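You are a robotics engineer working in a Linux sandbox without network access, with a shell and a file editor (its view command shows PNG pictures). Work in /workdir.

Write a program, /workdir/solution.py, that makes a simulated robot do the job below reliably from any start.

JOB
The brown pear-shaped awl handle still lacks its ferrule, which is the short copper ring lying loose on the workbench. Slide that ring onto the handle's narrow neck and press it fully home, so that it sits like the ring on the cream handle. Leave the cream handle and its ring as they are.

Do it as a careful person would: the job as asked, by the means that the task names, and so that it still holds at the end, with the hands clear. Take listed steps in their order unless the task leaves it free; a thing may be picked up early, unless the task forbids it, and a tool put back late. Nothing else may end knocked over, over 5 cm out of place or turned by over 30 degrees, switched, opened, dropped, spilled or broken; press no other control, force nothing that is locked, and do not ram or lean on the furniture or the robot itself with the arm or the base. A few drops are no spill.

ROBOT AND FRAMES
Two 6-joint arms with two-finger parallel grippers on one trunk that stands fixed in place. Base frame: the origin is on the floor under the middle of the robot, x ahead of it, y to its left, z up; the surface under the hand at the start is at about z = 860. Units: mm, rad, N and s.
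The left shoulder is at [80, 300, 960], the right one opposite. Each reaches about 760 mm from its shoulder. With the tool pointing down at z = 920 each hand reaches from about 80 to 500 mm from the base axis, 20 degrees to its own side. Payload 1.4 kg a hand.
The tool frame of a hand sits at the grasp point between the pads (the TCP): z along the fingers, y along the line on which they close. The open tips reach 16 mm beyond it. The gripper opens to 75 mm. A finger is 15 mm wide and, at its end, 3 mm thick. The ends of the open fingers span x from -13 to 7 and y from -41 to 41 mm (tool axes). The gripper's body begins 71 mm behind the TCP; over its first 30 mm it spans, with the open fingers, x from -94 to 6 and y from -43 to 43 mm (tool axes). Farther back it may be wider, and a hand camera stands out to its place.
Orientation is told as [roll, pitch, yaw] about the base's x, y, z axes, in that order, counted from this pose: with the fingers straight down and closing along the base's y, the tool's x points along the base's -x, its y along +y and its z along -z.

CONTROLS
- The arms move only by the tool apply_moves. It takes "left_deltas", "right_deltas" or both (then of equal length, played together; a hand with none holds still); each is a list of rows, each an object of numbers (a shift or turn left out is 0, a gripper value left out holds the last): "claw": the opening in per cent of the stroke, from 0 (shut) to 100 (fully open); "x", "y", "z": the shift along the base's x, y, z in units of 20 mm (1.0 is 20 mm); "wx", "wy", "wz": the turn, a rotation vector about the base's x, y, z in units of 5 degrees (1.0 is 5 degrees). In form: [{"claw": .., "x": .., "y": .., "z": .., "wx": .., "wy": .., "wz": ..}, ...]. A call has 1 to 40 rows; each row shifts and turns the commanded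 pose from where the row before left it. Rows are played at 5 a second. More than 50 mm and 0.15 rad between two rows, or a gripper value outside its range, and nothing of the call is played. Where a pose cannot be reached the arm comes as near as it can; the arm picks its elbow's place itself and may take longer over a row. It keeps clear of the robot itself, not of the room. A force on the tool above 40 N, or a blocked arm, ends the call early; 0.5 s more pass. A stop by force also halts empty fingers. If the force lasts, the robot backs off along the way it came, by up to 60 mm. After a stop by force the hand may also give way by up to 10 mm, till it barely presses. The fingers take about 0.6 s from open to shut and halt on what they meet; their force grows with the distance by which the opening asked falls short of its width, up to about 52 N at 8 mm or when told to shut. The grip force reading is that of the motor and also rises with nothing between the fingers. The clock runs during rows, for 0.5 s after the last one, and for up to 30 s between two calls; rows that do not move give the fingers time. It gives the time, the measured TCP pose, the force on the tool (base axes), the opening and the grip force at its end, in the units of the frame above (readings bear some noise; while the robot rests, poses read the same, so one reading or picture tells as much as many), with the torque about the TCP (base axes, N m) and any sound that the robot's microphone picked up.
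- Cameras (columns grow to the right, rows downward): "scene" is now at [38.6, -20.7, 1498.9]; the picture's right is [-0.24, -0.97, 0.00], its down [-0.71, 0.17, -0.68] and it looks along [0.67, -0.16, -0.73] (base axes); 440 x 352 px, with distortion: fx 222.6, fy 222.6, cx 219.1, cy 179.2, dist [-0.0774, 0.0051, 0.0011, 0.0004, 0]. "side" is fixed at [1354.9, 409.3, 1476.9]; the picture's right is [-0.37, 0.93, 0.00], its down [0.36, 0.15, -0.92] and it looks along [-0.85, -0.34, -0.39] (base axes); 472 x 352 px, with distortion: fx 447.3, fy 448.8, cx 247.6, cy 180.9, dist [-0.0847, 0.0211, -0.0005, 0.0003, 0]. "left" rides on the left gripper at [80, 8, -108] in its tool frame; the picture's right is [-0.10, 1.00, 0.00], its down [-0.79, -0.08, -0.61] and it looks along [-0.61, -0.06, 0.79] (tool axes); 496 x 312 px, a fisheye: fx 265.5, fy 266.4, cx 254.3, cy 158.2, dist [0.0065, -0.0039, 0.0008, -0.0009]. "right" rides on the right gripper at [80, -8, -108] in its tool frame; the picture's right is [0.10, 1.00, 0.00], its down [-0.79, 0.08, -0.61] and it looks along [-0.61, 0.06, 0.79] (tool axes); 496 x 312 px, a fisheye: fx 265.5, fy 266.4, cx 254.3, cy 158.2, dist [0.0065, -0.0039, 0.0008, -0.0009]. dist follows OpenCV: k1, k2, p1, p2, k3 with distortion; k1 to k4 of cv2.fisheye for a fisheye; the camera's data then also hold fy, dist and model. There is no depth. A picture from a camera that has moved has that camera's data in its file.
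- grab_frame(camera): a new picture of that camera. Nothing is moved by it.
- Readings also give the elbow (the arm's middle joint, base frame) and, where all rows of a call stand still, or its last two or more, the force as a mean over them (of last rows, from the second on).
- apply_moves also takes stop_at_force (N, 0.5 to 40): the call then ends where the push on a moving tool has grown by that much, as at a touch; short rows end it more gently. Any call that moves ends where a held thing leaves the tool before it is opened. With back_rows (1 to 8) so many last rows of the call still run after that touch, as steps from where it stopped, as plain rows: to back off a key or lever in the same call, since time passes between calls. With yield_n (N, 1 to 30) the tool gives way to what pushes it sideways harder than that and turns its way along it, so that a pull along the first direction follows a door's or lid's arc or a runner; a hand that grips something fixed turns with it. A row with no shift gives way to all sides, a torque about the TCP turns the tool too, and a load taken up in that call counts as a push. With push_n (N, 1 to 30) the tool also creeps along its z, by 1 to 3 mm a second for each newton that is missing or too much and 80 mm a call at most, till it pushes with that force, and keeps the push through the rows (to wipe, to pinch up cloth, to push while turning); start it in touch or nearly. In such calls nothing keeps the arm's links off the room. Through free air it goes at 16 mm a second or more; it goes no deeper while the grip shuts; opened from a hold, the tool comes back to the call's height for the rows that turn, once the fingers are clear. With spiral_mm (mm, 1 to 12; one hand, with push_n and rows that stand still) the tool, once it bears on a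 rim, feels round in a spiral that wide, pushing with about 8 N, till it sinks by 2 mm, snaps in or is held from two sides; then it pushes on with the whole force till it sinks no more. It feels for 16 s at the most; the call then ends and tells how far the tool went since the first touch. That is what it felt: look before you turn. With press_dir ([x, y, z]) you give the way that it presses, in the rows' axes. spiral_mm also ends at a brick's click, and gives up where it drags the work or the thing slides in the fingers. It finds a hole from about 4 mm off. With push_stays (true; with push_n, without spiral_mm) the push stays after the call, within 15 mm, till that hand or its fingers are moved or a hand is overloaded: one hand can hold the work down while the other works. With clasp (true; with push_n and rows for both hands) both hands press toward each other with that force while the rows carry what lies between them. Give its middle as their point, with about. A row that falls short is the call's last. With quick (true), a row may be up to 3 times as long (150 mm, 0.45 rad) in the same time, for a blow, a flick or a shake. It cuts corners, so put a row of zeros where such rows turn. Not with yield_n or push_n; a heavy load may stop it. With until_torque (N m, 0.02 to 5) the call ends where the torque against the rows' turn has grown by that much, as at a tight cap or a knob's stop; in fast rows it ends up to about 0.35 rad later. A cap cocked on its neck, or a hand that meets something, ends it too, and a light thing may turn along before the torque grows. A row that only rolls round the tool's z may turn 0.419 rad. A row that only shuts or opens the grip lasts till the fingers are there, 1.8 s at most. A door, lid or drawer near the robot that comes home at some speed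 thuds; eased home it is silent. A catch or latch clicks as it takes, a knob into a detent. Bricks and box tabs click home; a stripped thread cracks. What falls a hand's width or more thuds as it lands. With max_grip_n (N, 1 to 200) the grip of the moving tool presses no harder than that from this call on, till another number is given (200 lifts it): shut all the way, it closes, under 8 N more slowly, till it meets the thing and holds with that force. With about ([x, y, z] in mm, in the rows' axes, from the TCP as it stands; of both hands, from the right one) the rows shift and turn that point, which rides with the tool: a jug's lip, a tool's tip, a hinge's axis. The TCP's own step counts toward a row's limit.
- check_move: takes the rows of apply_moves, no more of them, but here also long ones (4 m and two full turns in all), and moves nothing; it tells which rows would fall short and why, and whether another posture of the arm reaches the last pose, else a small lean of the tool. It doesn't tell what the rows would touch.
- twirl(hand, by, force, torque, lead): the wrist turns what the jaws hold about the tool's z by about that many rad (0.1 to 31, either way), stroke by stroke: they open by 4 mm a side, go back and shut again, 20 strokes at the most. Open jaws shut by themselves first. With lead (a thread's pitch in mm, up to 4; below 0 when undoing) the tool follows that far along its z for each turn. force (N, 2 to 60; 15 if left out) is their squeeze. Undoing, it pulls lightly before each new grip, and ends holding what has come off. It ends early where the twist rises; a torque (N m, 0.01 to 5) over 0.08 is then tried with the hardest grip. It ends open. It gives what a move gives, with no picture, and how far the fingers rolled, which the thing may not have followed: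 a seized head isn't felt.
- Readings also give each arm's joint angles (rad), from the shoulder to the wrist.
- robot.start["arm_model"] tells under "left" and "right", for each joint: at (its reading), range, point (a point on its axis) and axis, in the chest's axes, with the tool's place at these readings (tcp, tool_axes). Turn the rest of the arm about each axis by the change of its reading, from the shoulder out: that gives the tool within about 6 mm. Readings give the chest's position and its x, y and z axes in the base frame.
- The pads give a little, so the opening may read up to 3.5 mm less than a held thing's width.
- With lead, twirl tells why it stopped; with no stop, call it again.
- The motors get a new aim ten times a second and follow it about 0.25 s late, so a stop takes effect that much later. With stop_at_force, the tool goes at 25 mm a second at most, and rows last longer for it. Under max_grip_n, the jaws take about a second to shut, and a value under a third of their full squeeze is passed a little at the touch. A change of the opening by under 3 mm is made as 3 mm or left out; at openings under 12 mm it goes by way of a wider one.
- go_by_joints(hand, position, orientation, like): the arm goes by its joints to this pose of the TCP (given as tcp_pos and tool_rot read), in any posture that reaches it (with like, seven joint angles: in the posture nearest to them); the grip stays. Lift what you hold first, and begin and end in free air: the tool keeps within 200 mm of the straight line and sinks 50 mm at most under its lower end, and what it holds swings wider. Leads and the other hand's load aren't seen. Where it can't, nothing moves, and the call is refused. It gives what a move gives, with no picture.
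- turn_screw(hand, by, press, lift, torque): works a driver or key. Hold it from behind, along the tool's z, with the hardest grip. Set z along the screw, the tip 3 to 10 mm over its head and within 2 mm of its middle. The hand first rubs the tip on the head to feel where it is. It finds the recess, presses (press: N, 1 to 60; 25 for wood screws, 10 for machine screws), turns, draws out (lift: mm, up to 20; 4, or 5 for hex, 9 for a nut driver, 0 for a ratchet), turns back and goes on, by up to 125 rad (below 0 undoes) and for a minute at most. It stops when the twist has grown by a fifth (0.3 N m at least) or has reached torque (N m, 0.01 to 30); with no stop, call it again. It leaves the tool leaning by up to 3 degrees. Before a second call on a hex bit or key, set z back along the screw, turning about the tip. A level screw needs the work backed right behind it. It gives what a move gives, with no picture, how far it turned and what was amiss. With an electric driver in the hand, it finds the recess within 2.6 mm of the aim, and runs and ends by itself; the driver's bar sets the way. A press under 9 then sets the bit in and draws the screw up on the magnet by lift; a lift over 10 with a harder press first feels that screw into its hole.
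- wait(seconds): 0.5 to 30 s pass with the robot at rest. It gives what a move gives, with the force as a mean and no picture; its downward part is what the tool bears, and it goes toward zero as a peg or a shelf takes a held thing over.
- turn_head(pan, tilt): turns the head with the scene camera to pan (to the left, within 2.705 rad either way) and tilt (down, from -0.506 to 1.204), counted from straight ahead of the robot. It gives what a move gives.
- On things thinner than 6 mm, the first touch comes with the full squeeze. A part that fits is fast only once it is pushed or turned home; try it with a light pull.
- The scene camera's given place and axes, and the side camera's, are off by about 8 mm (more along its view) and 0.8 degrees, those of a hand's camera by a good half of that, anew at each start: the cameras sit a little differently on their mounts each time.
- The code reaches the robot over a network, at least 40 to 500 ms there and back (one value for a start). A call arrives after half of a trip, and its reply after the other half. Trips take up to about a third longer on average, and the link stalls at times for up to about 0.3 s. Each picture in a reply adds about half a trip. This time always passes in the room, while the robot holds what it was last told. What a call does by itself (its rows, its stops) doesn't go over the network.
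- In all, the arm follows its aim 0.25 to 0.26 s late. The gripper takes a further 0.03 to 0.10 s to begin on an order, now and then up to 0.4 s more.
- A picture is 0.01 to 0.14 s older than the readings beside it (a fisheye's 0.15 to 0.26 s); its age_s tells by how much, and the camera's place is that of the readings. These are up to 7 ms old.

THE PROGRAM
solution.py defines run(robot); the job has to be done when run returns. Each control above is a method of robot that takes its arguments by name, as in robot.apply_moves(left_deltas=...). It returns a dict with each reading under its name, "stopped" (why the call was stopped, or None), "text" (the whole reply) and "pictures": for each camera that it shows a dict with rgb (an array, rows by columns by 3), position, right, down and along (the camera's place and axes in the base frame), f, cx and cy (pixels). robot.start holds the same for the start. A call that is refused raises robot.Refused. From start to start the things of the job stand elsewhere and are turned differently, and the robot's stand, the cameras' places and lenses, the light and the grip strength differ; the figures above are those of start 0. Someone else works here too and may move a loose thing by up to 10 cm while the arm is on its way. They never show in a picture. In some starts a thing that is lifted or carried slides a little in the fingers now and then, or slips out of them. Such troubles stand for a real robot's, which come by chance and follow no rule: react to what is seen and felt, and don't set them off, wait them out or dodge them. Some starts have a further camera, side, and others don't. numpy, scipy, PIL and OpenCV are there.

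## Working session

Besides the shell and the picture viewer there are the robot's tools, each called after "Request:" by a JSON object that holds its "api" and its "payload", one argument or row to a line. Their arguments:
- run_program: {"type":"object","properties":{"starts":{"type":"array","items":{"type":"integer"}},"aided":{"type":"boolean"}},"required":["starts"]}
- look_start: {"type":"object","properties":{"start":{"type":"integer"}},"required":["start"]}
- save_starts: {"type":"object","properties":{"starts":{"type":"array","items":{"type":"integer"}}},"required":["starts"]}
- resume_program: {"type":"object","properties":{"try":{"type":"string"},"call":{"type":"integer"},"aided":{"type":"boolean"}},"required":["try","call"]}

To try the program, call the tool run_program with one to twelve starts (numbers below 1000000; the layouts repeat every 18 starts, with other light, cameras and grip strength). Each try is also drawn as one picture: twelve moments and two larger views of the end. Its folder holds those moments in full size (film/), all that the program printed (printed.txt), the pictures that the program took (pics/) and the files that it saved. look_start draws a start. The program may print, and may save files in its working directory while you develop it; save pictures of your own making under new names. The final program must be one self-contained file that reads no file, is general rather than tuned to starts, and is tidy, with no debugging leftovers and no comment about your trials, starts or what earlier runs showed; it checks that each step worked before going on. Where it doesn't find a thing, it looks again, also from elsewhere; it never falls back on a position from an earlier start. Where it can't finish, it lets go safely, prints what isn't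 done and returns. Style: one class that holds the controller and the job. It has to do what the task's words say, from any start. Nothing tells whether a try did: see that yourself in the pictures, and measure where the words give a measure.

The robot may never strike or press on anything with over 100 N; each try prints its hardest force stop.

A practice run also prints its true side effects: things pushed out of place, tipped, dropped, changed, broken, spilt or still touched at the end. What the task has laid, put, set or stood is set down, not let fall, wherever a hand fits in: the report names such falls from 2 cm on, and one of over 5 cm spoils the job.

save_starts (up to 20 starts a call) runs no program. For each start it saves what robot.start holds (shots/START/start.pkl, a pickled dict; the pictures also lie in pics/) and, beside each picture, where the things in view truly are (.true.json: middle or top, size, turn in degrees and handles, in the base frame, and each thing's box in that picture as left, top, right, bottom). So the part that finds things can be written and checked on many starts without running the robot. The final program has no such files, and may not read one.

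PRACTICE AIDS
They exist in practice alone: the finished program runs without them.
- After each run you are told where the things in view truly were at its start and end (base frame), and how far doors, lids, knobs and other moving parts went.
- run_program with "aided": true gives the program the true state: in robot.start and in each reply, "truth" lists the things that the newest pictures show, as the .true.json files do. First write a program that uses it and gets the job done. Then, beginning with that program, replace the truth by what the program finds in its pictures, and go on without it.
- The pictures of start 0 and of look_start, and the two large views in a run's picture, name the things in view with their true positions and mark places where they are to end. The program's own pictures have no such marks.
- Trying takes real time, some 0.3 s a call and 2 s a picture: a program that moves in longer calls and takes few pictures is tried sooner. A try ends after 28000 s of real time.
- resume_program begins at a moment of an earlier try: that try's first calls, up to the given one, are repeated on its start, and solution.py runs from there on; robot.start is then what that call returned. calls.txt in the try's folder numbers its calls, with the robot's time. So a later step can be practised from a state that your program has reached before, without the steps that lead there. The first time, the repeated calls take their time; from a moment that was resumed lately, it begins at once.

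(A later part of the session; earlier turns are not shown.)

Request:
{"api": "run_program", "payload": {
  "starts": [513,514,515,516,517,518,519,520,521]
}}

```text
start 513: the program ran to its end; ended at 265 s after 187 calls; force stops 0; side effects: none; picture: runs/055_start513/film.png
truly, at the start (base frame, mm): walnut awl handle middle [693.0, 38.0, 900.0], turned -147.0 degrees; caliper slider middle [541.0, -316.0, 864.0], slid to -0.0 (shut 0.0, open 120.0); sliding caliper middle [590.0, -279.0, 863.0], turned 45.0 degrees; half-inch copper pipe middle [615.0, -325.0, 868.0], turned -134.0 degrees; steel awl shaft middle [671.0, -346.0, 862.0], turned -45.0 degrees; paint brush middle [619.0, -513.0, 868.0], turned -45.0 degrees; steel awl shaft middle [707.0, -382.0, 862.0], turned 140.0 degrees; copper ferrule middle [587.0, -21.0, 867.0], turned -135.0 degrees; pencil middle [721.0, -198.0, 864.0], turned -50.0 degrees; cherry blank middle [778.0, -148.0, 880.0], turned -48.0 degrees; wooden mallet middle [817.0, -442.0, 890.0], turned -135.0 degrees
truly, at the end (base frame, mm): walnut awl handle middle [695.0, 37.0, 900.0], turned -131.0 degrees; caliper slider middle [541.0, -316.0, 864.0], slid to -0.0 (shut 0.0, open 120.0); sliding caliper middle [590.0, -279.0, 863.0], turned 45.0 degrees; half-inch copper pipe middle [615.0, -325.0, 868.0], turned -134.0 degrees; steel awl shaft middle [671.0, -346.0, 862.0], turned -45.0 degrees; steel awl shaft middle [707.0, -382.0, 862.0], turned 140.0 degrees; pencil middle [721.0, -198.0, 864.0], turned -50.0 degrees; paint brush middle [619.0, -513.0, 868.0], turned -45.0 degrees; copper ferrule middle [695.0, 37.0, 933.0], turned -117.0 degrees; cherry blank middle [778.0, -148.0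, 880.0], turned -48.0 degrees; wooden mallet middle [817.0, -442.0, 890.0], turned -135.0 degrees
truly, parts that move: caliper slider slides from 0 (shut) to 120 (open) mm: -0 at the start, -0 to -0 on the way, -0 at the end
The ring is pressed home.

start 514: the program ran to its end; ended at 172 s after 131 calls; force stops 0; side effects: none; picture: runs/055_start514/film.png
truly, at the start (base frame, mm): walnut awl handle middle [489.0, 62.0, 900.0], turned 56.0 degrees; copper ferrule middle [530.0, -50.0, 867.0], turned -90.0 degrees; caliper slider middle [706.0, -291.0, 864.0], slid to -0.0 (shut 0.0, open 120.0); sliding caliper middle [714.0, -230.0, 863.0], turned 90.0 degrees; half-inch copper pipe middle [765.0, -245.0, 868.0], turned -89.0 degrees; speed dial middle [682.0, 544.0, 967.0], turned to 0.0 degrees (shut 0.0, open 270.0); pencil middle [750.0, -80.0, 864.0], turned -5.0 degrees; lathe switch middle [687.0, 592.0, 965.0], turned to -16.0 degrees (shut -16.0, open 16.0); maple blank middle [750.0, 70.0, 880.0], turned 2.0 degrees; steel awl shaft middle [819.0, -220.0, 862.0], turned 0.0 degrees; spindle gouge middle [861.0, 287.0, 877.0], turned -1.0 degrees
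truly, at the end (base frame, mm): walnut awl handle middle [491.0, 58.0, 900.0], turned 52.0 degrees; copper ferrule middle [491.0, 58.0, 933.0], turned -81.0 degrees; sliding caliper middle [714.0, -230.0, 863.0], turned 90.0 degrees; caliper slider middle [706.0, -291.0, 864.0], slid to -0.0 (shut 0.0, open 120.0); speed dial middle [682.0, 544.0, 967.0], turned to 0.0 degrees (shut 0.0, open 270.0); half-inch copper pipe middle [765.0, -245.0, 868.0], turned -89.0 degrees; lathe switch middle [687.0, 592.0, 965.0], turned to -16.0 degrees (shut -16.0, open 16.0); maple blank middle [750.0, 70.0, 880.0], turned 2.0 degrees; pencil middle [750.0, -80.0, 864.0], turned -5.0 degrees; spindle gouge middle [861.0, 287.0, 877.0], turned -1.0 degrees; steel awl shaft middle [819.0, -220.0, 862.0], turned 0.0 degrees; parting tool middle [861.0, 219.0, 877.0], turned 1.0 degrees
truly, parts that move: caliper slider slides from 0 (shut) to 120 (open) mm: -0 at the start, -0 to -0 on the way, -0 at the end; speed dial turns from 0 (shut) to 270 (open) degrees: 0 at the start, 0 to 0 on the way, 0 at the end; lathe switch turns from -16 (shut) to 16 (open) degrees: -16 at the start, -16 to -16 on the way, -16 at the end
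The ring is pressed home.

start 515: the program ran to its end; ended at 165 s after 126 calls; force stops 0; side effects: none; picture: runs/055_start515/film.png
truly, at the start (base frame, mm): walnut awl handle middle [559.0, 28.0, 900.0], turned -124.0 degrees; caliper slider middle [505.0, -351.0, 864.0], slid to -0.0 (shut 0.0, open 120.0); sliding caliper middle [554.0, -314.0, 863.0], turned 45.0 degrees; half-inch copper pipe middle [580.0, -361.0, 868.0], turned -134.0 degrees; steel awl shaft middle [636.0, -381.0, 862.0], turned -45.0 degrees; copper ferrule middle [552.0, -57.0, 867.0], turned -135.0 degrees; pencil middle [686.0, -233.0, 864.0], turned -50.0 degrees; steel awl shaft middle [672.0, -417.0, 862.0], turned 140.0 degrees; paint brush middle [583.0, -548.0, 868.0], turned -45.0 degrees; cherry blank middle [742.0, -184.0, 880.0], turned -48.0 degrees; wooden mallet middle [781.0, -477.0, 890.0], turned -135.0 degrees; maple blank middle [792.0, -127.0, 880.0], turned -43.0 degrees
truly, at the end (base frame, mm): walnut awl handle middle [559.0, 24.0, 900.0], turned -126.0 degrees; caliper slider middle [505.0, -351.0, 864.0], slid to -0.0 (shut 0.0, open 120.0); sliding caliper middle [554.0, -314.0, 863.0], turned 45.0 degrees; half-inch copper pipe middle [580.0, -361.0, 868.0], turned -134.0 degrees; steel awl shaft middle [636.0, -381.0, 862.0], turned -45.0 degrees; copper ferrule middle [559.0, 24.0, 933.0], turned -127.0 degrees; pencil middle [686.0, -233.0, 864.0], turned -50.0 degrees; steel awl shaft middle [672.0, -417.0, 862.0], turned 140.0 degrees; cherry blank middle [742.0, -184.0, 880.0], turned -48.0 degrees; paint brush middle [583.0, -548.0, 868.0], turned -45.0 degrees; wooden mallet middle [781.0, -477.0, 890.0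], turned -135.0 degrees; copper ferrule middle [849.0, -297.0, 933.0], turned -135.0 degrees; maple blank middle [792.0, -127.0, 880.0], turned -43.0 degrees; maple awl handle middle [849.0, -297.0, 900.0], turned -135.0 degrees
truly, parts that move: caliper slider slides from 0 (shut) to 120 (open) mm: -0 at the start, -0 to -0 on the way, -0 at the end
The ring is pressed home.

start 516: the program ran to its end; ended at 190 s after 141 calls; force stops 0; side effects: none; picture: runs/055_start516/film.png
truly, at the start (base frame, mm): walnut awl handle middle [566.0, 60.0, 900.0], turned 26.0 degrees; copper ferrule middle [480.0, -200.0, 867.0], turned -90.0 degrees; speed dial middle [632.0, 394.0, 967.0], turned to 0.0 degrees (shut 0.0, open 270.0); sliding caliper middle [664.0, -380.0, 863.0], turned 90.0 degrees; lathe switch middle [637.0, 442.0, 965.0], turned to -16.0 degrees (shut -16.0, open 16.0); caliper slider middle [656.0, -441.0, 864.0], slid to -0.0 (shut 0.0, open 120.0); pencil middle [700.0, -230.0, 864.0], turned -5.0 degrees; half-inch copper pipe middle [715.0, -395.0, 868.0], turned -89.0 degrees; cherry blank middle [705.0, -155.0, 880.0], turned -3.0 degrees; maple blank middle [700.0, -80.0, 880.0], turned 2.0 degrees; steel awl shaft middle [769.0, -370.0, 862.0], turned 0.0 degrees; clump of shavings before the tailstock middle [658.0, 578.0, 869.0], turned -90.0 degrees; spindle gouge middle [811.0, 137.0, 877.0], turned -1.0 degrees; steel awl shaft middle [820.0, -370.0, 862.0], turned -175.0 degrees; roughing gouge middle [811.0, 205.0, 877.0], turned 2.0 degrees
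truly, at the end (base frame, mm): walnut awl handle middle [567.0, 57.0, 900.0], turned 31.0 degrees; speed dial middle [632.0, 394.0, 967.0], turned to 0.0 degrees (shut 0.0, open 270.0); lathe switch middle [637.0, 442.0, 965.0], turned to -16.0 degrees (shut -16.0, open 16.0); copper ferrule middle [567.0, 57.0, 933.0], turned -68.0 degrees; sliding caliper middle [664.0, -380.0, 863.0], turned 90.0 degrees; pencil middle [700.0, -230.0, 864.0], turned -5.0 degrees; caliper slider middle [656.0, -441.0, 864.0], slid to -0.0 (shut 0.0, open 120.0); cherry blank middle [705.0, -155.0, 880.0], turned -3.0 degrees; half-inch copper pipe middle [715.0, -395.0, 868.0], turned -89.0 degrees; maple blank middle [700.0, -80.0, 880.0], turned 2.0 degrees; tailstock screw handwheel middle [749.0, 510.0, 1129.0], turned to -0.0 degrees (shut 0.0, open 360.0); steel awl shaft middle [769.0, -370.0, 862.0], turned 0.0 degrees; spindle gouge middle [811.0, 137.0, 877.0], turned -1.0 degrees; clump of shavings before the tailstock middle [658.0, 578.0, 869.0], turned -90.0 degrees; roughing gouge middle [811.0, 205.0, 877.0], turned 2.0 degrees; steel awl shaft middle [820.0, -370.0, 862.0], turned -175.0 degrees
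truly, parts that move: speed dial turns from 0 (shut) to 270 (open) degrees: 0 at the start, 0 to 0 on the way, 0 at the end; lathe switch turns from -16 (shut) to 16 (open) degrees: -16 at the start, -16 to -16 on the way, -16 at the end; caliper slider slides from 0 (shut) to 120 (open) mm: -0 at the start, -0 to -0 on the way, -0 at the end; tailstock screw handwheel turns from 0 (shut) to 360 (open) degrees: -0 at the start, -0 to -0 on the way, -0 at the end; tailstock slides from 0 (shut) to 200 (open) mm: 0 at the start, 0 to 0 on the way, 0 at the end
The ring is pressed home.

start 517: the program ran to its end; ended at 240 s after 138 calls; force stops 0; side effects: none; picture: runs/055_start517/film.png
truly, at the start (base frame, mm): walnut awl handle middle [675.0, -44.0, 900.0], turned 58.0 degrees; caliper slider middle [505.0, -351.0, 864.0], slid to -0.0 (shut 0.0, open 120.0); sliding caliper middle [554.0, -314.0, 863.0], turned 45.0 degrees; half-inch copper pipe middle [580.0, -361.0, 868.0], turned -134.0 degrees; steel awl shaft middle [636.0, -381.0, 862.0], turned -45.0 degrees; copper ferrule middle [552.0, -57.0, 867.0], turned -135.0 degrees; pencil middle [686.0, -233.0, 864.0], turned -50.0 degrees; steel awl shaft middle [672.0, -417.0, 862.0], turned 140.0 degrees; paint brush middle [583.0, -548.0, 868.0], turned -45.0 degrees; cherry blank middle [742.0, -184.0, 880.0], turned -48.0 degrees; wooden mallet middle [781.0, -477.0, 890.0], turned -135.0 degrees; maple blank middle [792.0, -127.0, 880.0], turned -43.0 degrees
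truly, at the end (base frame, mm): walnut awl handle middle [673.0, -48.0, 900.0], turned 55.0 degrees; caliper slider middle [505.0, -351.0, 864.0], slid to -0.0 (shut 0.0, open 120.0); sliding caliper middle [554.0, -314.0, 863.0], turned 45.0 degrees; half-inch copper pipe middle [580.0, -361.0, 868.0], turned -134.0 degrees; steel awl shaft middle [636.0, -381.0, 862.0], turned -45.0 degrees; pencil middle [686.0, -233.0, 864.0], turned -50.0 degrees; steel awl shaft middle [672.0, -417.0, 862.0], turned 140.0 degrees; copper ferrule middle [673.0, -48.0, 933.0], turned -127.0 degrees; cherry blank middle [742.0, -184.0, 880.0], turned -48.0 degrees; paint brush middle [583.0, -548.0, 868.0], turned -45.0 degrees; wooden mallet middle [781.0, -477.0, 890.0], turned -135.0 degrees; copper ferrule middle [849.0, -297.0, 933.0], turned -135.0 degrees; maple blank middle [792.0, -127.0, 880.0], turned -43.0 degrees; maple awl handle middle [849.0, -297.0, 900.0], turned -135.0 degrees
truly, parts that move: caliper slider slides from 0 (shut) to 120 (open) mm: -0 at the start, -0 to -0 on the way, -0 at the end
The ring is pressed home.

start 518: the program ran to its end; ended at 207 s after 152 calls; force stops 0; side effects: none; picture: runs/055_start518/film.png
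truly, at the start (base frame, mm): walnut awl handle middle [605.0, 35.0, 900.0], turned 153.0 degrees; caliper slider middle [505.0, -351.0, 864.0], slid to -0.0 (shut 0.0, open 120.0); sliding caliper middle [554.0, -314.0, 863.0], turned 45.0 degrees; half-inch copper pipe middle [580.0, -361.0, 868.0], turned -134.0 degrees; steel awl shaft middle [636.0, -381.0, 862.0], turned -45.0 degrees; copper ferrule middle [552.0, -57.0, 867.0], turned -135.0 degrees; pencil middle [686.0, -233.0, 864.0], turned -50.0 degrees; steel awl shaft middle [672.0, -417.0, 862.0], turned 140.0 degrees; paint brush middle [583.0, -548.0, 868.0], turned -45.0 degrees; cherry blank middle [742.0, -184.0, 880.0], turned -48.0 degrees; wooden mallet middle [781.0, -477.0, 890.0], turned -135.0 degrees; maple blank middle [792.0, -127.0, 880.0], turned -43.0 degrees; maple awl handle middle [849.0, -297.0, 900.0], turned -135.0 degrees
truly, at the end (base frame, mm): walnut awl handle middle [607.0, 30.0, 900.0], turned 150.0 degrees; caliper slider middle [505.0, -351.0, 864.0], slid to -0.0 (shut 0.0, open 120.0); sliding caliper middle [554.0, -314.0, 863.0], turned 45.0 degrees; half-inch copper pipe middle [580.0, -361.0, 868.0], turned -134.0 degrees; steel awl shaft middle [636.0, -381.0, 862.0], turned -45.0 degrees; pencil middle [686.0, -233.0, 864.0], turned -50.0 degrees; copper ferrule middle [607.0, 30.0, 933.0], turned -120.0 degrees; steel awl shaft middle [672.0, -417.0, 862.0], turned 140.0 degrees; cherry blank middle [742.0, -184.0, 880.0], turned -48.0 degrees; paint brush middle [583.0, -548.0, 868.0], turned -45.0 degrees; wooden mallet middle [781.0, -477.0, 890.0], turned -135.0 degrees; maple blank middle [792.0, -127.0, 880.0], turned -43.0 degrees; copper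 ferrule middle [849.0, -297.0, 933.0], turned -135.0 degrees; maple awl handle middle [849.0, -297.0, 900.0], turned -135.0 degrees
truly, parts that move: caliper slider slides from 0 (shut) to 120 (open) mm: -0 at the start, -0 to -0 on the way, -0 at the end
The ring is pressed home.

start 519: the program ran to its end; ended at 209 s after 141 calls; force stops 0; side effects: none; picture: runs/055_start519/film.png
truly, at the start (base frame, mm): walnut awl handle middle [617.0, -24.0, 900.0], turned -131.0 degrees; caliper slider middle [505.0, -351.0, 864.0], slid to -0.0 (shut 0.0, open 120.0); sliding caliper middle [554.0, -314.0, 863.0], turned 45.0 degrees; half-inch copper pipe middle [580.0, -361.0, 868.0], turned -134.0 degrees; copper ferrule middle [552.0, -57.0, 867.0], turned -135.0 degrees; pencil middle [686.0, -233.0, 864.0], turned -50.0 degrees; steel awl shaft middle [672.0, -417.0, 862.0], turned 140.0 degrees; paint brush middle [583.0, -548.0, 868.0], turned -45.0 degrees; cherry blank middle [742.0, -184.0, 880.0], turned -48.0 degrees; wooden mallet middle [781.0, -477.0, 890.0], turned -135.0 degrees; maple blank middle [792.0, -127.0, 880.0], turned -43.0 degrees; maple awl handle middle [849.0, -297.0, 900.0], turned -135.0 degrees
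truly, at the end (base frame, mm): walnut awl handle middle [618.0, -27.0, 900.0], turned -140.0 degrees; caliper slider middle [505.0, -351.0, 864.0], slid to -0.0 (shut 0.0, open 120.0); sliding caliper middle [554.0, -314.0, 863.0], turned 45.0 degrees; half-inch copper pipe middle [580.0, -361.0, 868.0], turned -134.0 degrees; steel awl shaft middle [636.0, -381.0, 862.0], turned -45.0 degrees; pencil middle [686.0, -233.0, 864.0], turned -50.0 degrees; steel awl shaft middle [672.0, -417.0, 862.0], turned 140.0 degrees; copper ferrule middle [618.0, -27.0, 933.0], turned -136.0 degrees; cherry blank middle [742.0, -184.0, 880.0], turned -48.0 degrees; paint brush middle [583.0, -548.0, 868.0], turned -45.0 degrees; wooden mallet middle [781.0, -477.0, 890.0], turned -135.0 degrees; maple blank middle [792.0, -127.0, 880.0], turned -43.0 degrees; copper ferrule middle [849.0, -297.0, 933.0], turned -135.0 degrees; maple awl handle middle [849.0, -297.0, 900.0], turned -135.0 degrees
truly, parts that move: caliper slider slides from 0 (shut) to 120 (open) mm: -0 at the start, -0 to -0 on the way, -0 at the end
The ring is pressed home.

start 520: the program ran to its end; ended at 210 s after 154 calls; force stops 0; side effects: none; picture: runs/055_start520/film.png
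truly, at the start (base frame, mm): walnut awl handle middle [679.0, 173.0, 900.0], turned 53.0 degrees; caliper slider middle [541.0, -316.0, 864.0], slid to -0.0 (shut 0.0, open 120.0); sliding caliper middle [590.0, -279.0, 863.0], turned 45.0 degrees; half-inch copper pipe middle [615.0, -325.0, 868.0], turned -134.0 degrees; steel awl shaft middle [671.0, -346.0, 862.0], turned -45.0 degrees; paint brush middle [619.0, -513.0, 868.0], turned -45.0 degrees; steel awl shaft middle [707.0, -382.0, 862.0], turned 140.0 degrees; copper ferrule middle [587.0, -21.0, 867.0], turned -135.0 degrees; pencil middle [721.0, -198.0, 864.0], turned -50.0 degrees; cherry blank middle [778.0, -148.0, 880.0], turned -48.0 degrees; wooden mallet middle [817.0, -442.0, 890.0], turned -135.0 degrees
truly, at the end (base frame, mm): walnut awl handle middle [683.0, 171.0, 900.0], turned 54.0 degrees; caliper slider middle [541.0, -316.0, 864.0], slid to -0.0 (shut 0.0, open 120.0); sliding caliper middle [590.0, -279.0, 863.0], turned 45.0 degrees; half-inch copper pipe middle [615.0, -325.0, 868.0], turned -134.0 degrees; copper ferrule middle [683.0, 171.0, 933.0], turned -112.0 degrees; steel awl shaft middle [671.0, -346.0, 862.0], turned -45.0 degrees; steel awl shaft middle [707.0, -382.0, 862.0], turned 140.0 degrees; pencil middle [721.0, -198.0, 864.0], turned -50.0 degrees; paint brush middle [619.0, -513.0, 868.0], turned -45.0 degrees; cherry blank middle [778.0, -148.0, 880.0], turned -48.0 degrees; wooden mallet middle [817.0, -442.0, 890.0], turned -135.0 degrees; copper ferrule middle [884.0, -262.0, 933.0], turned -135.0 degrees
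truly, parts that move: caliper slider slides from 0 (shut) to 120 (open) mm: -0 at the start, -0 to -0 on the way, -0 at the end
The ring is pressed home.

start 521: the program ran to its end; ended at 341 s after 193 calls; force stops 1, the hardest at 40 N; side effects: none; picture: runs/055_start521/film.png
truly, at the start (base frame, mm): walnut awl handle middle [678.0, 141.0, 900.0], turned 32.0 degrees; caliper slider middle [505.0, -280.0, 864.0], slid to -0.0 (shut 0.0, open 120.0); sliding caliper middle [554.0, -243.0, 863.0], turned 45.0 degrees; half-inch copper pipe middle [580.0, -290.0, 868.0], turned -134.0 degrees; steel awl shaft middle [636.0, -311.0, 862.0], turned -45.0 degrees; paint brush middle [583.0, -477.0, 868.0], turned -45.0 degrees; steel awl shaft middle [672.0, -346.0, 862.0], turned 140.0 degrees; pencil middle [686.0, -163.0, 864.0], turned -50.0 degrees; copper ferrule middle [552.0, 14.0, 867.0], turned -135.0 degrees; wooden mallet middle [781.0, -407.0, 890.0], turned -135.0 degrees; cherry blank middle [742.0, -113.0, 880.0], turned -48.0 degrees
truly, at the end (base frame, mm): walnut awl handle middle [677.0, 141.0, 900.0], turned 32.0 degrees; caliper slider middle [505.0, -280.0, 864.0], slid to -0.0 (shut 0.0, open 120.0); sliding caliper middle [554.0, -243.0, 863.0], turned 45.0 degrees; half-inch copper pipe middle [580.0, -290.0, 868.0], turned -134.0 degrees; steel awl shaft middle [636.0, -311.0, 862.0], turned -45.0 degrees; copper ferrule middle [677.0, 141.0, 933.0], turned -115.0 degrees; steel awl shaft middle [672.0, -346.0, 862.0], turned 140.0 degrees; paint brush middle [583.0, -477.0, 868.0], turned -45.0 degrees; pencil middle [686.0, -163.0, 864.0], turned -50.0 degrees; wooden mallet middle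 [781.0, -407.0, 890.0], turned -135.0 degrees; cherry blank middle [742.0, -113.0, 880.0], turned -48.0 degrees; copper ferrule middle [849.0, -226.0, 933.0], turned -135.0 degrees; maple awl handle middle [849.0, -226.0, 900.0], turned -135.0 degrees; maple blank middle [792.0, -57.0, 880.0], turned -43.0 degrees
truly, parts that move: caliper slider slides from 0 (shut) to 120 (open) mm: -0 at the start, -0 to -0 on the way, -0 at the end
The ring is pressed home.
```

View /workdir/runs/055_start521/film.png

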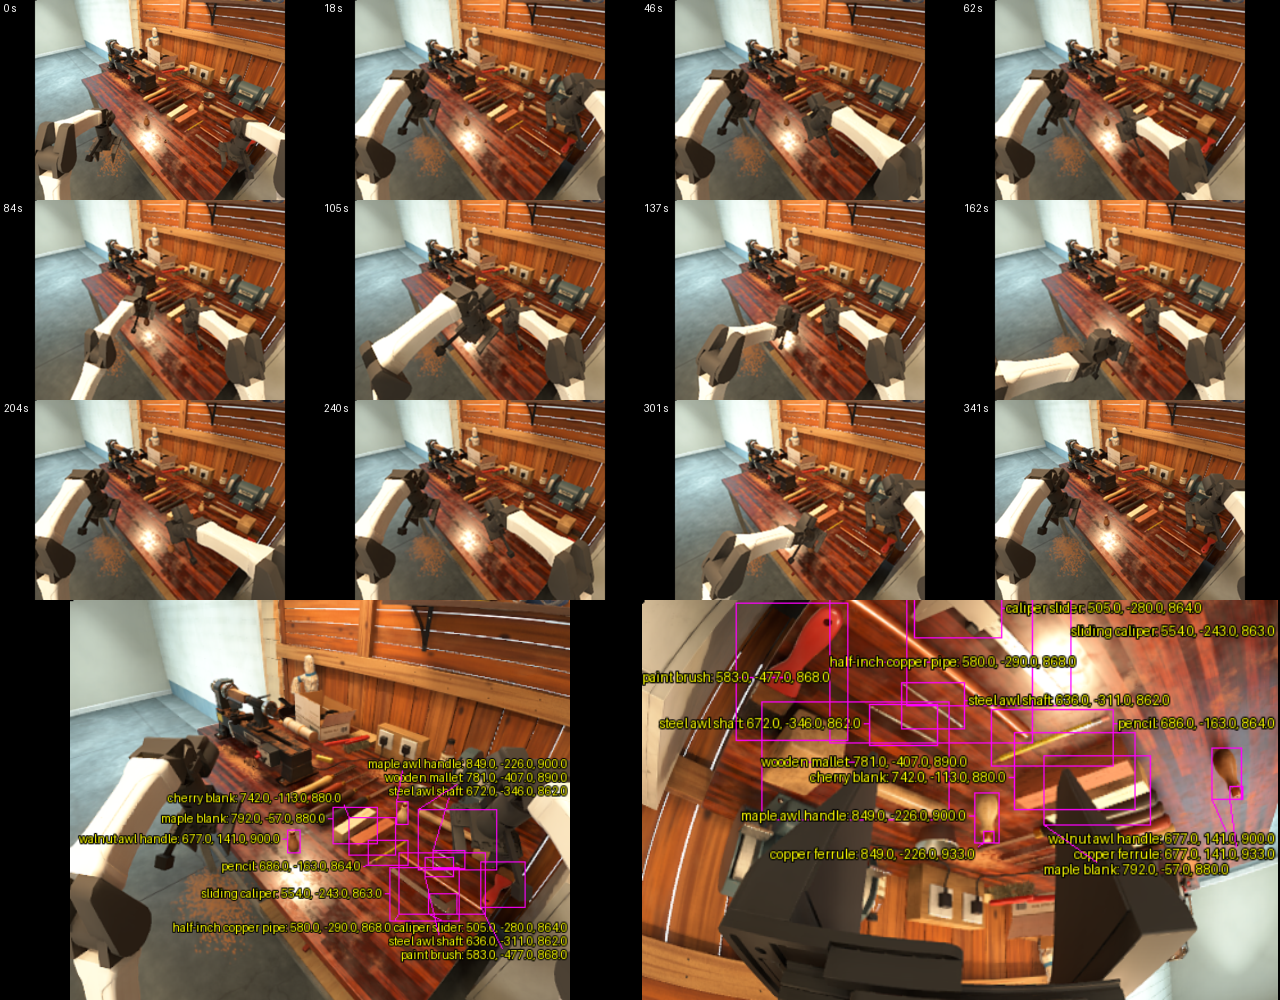

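```bash
cd /workdir && cmp solution.py final_v3.py && cmp solution.py runs/055_start521/solution.py && echo "same as tested"; grep -c "^class " solution.py; grep -nE "open\(|pickle|truth|self\.note|import os|trial|start [0-9]" solution.py; awk 'length>116' solution.py | wc -l; grep -n "print(" solution.py | cut -c1-150; grep -i "stop" runs/055_start521/calls.txt | head; tail -5 solution.py
```

```text
same as tested
1
0
1335:        print(f"Not done: {'; '.join(filter(None, troubles))}." if any(troubles) else "The ring is pressed home.")
        print(f"Not done: {'; '.join(filter(None, troubles))}." if any(troubles) else "The ring is pressed home.")


def run(robot):
    FerruleJob(robot).run()
```

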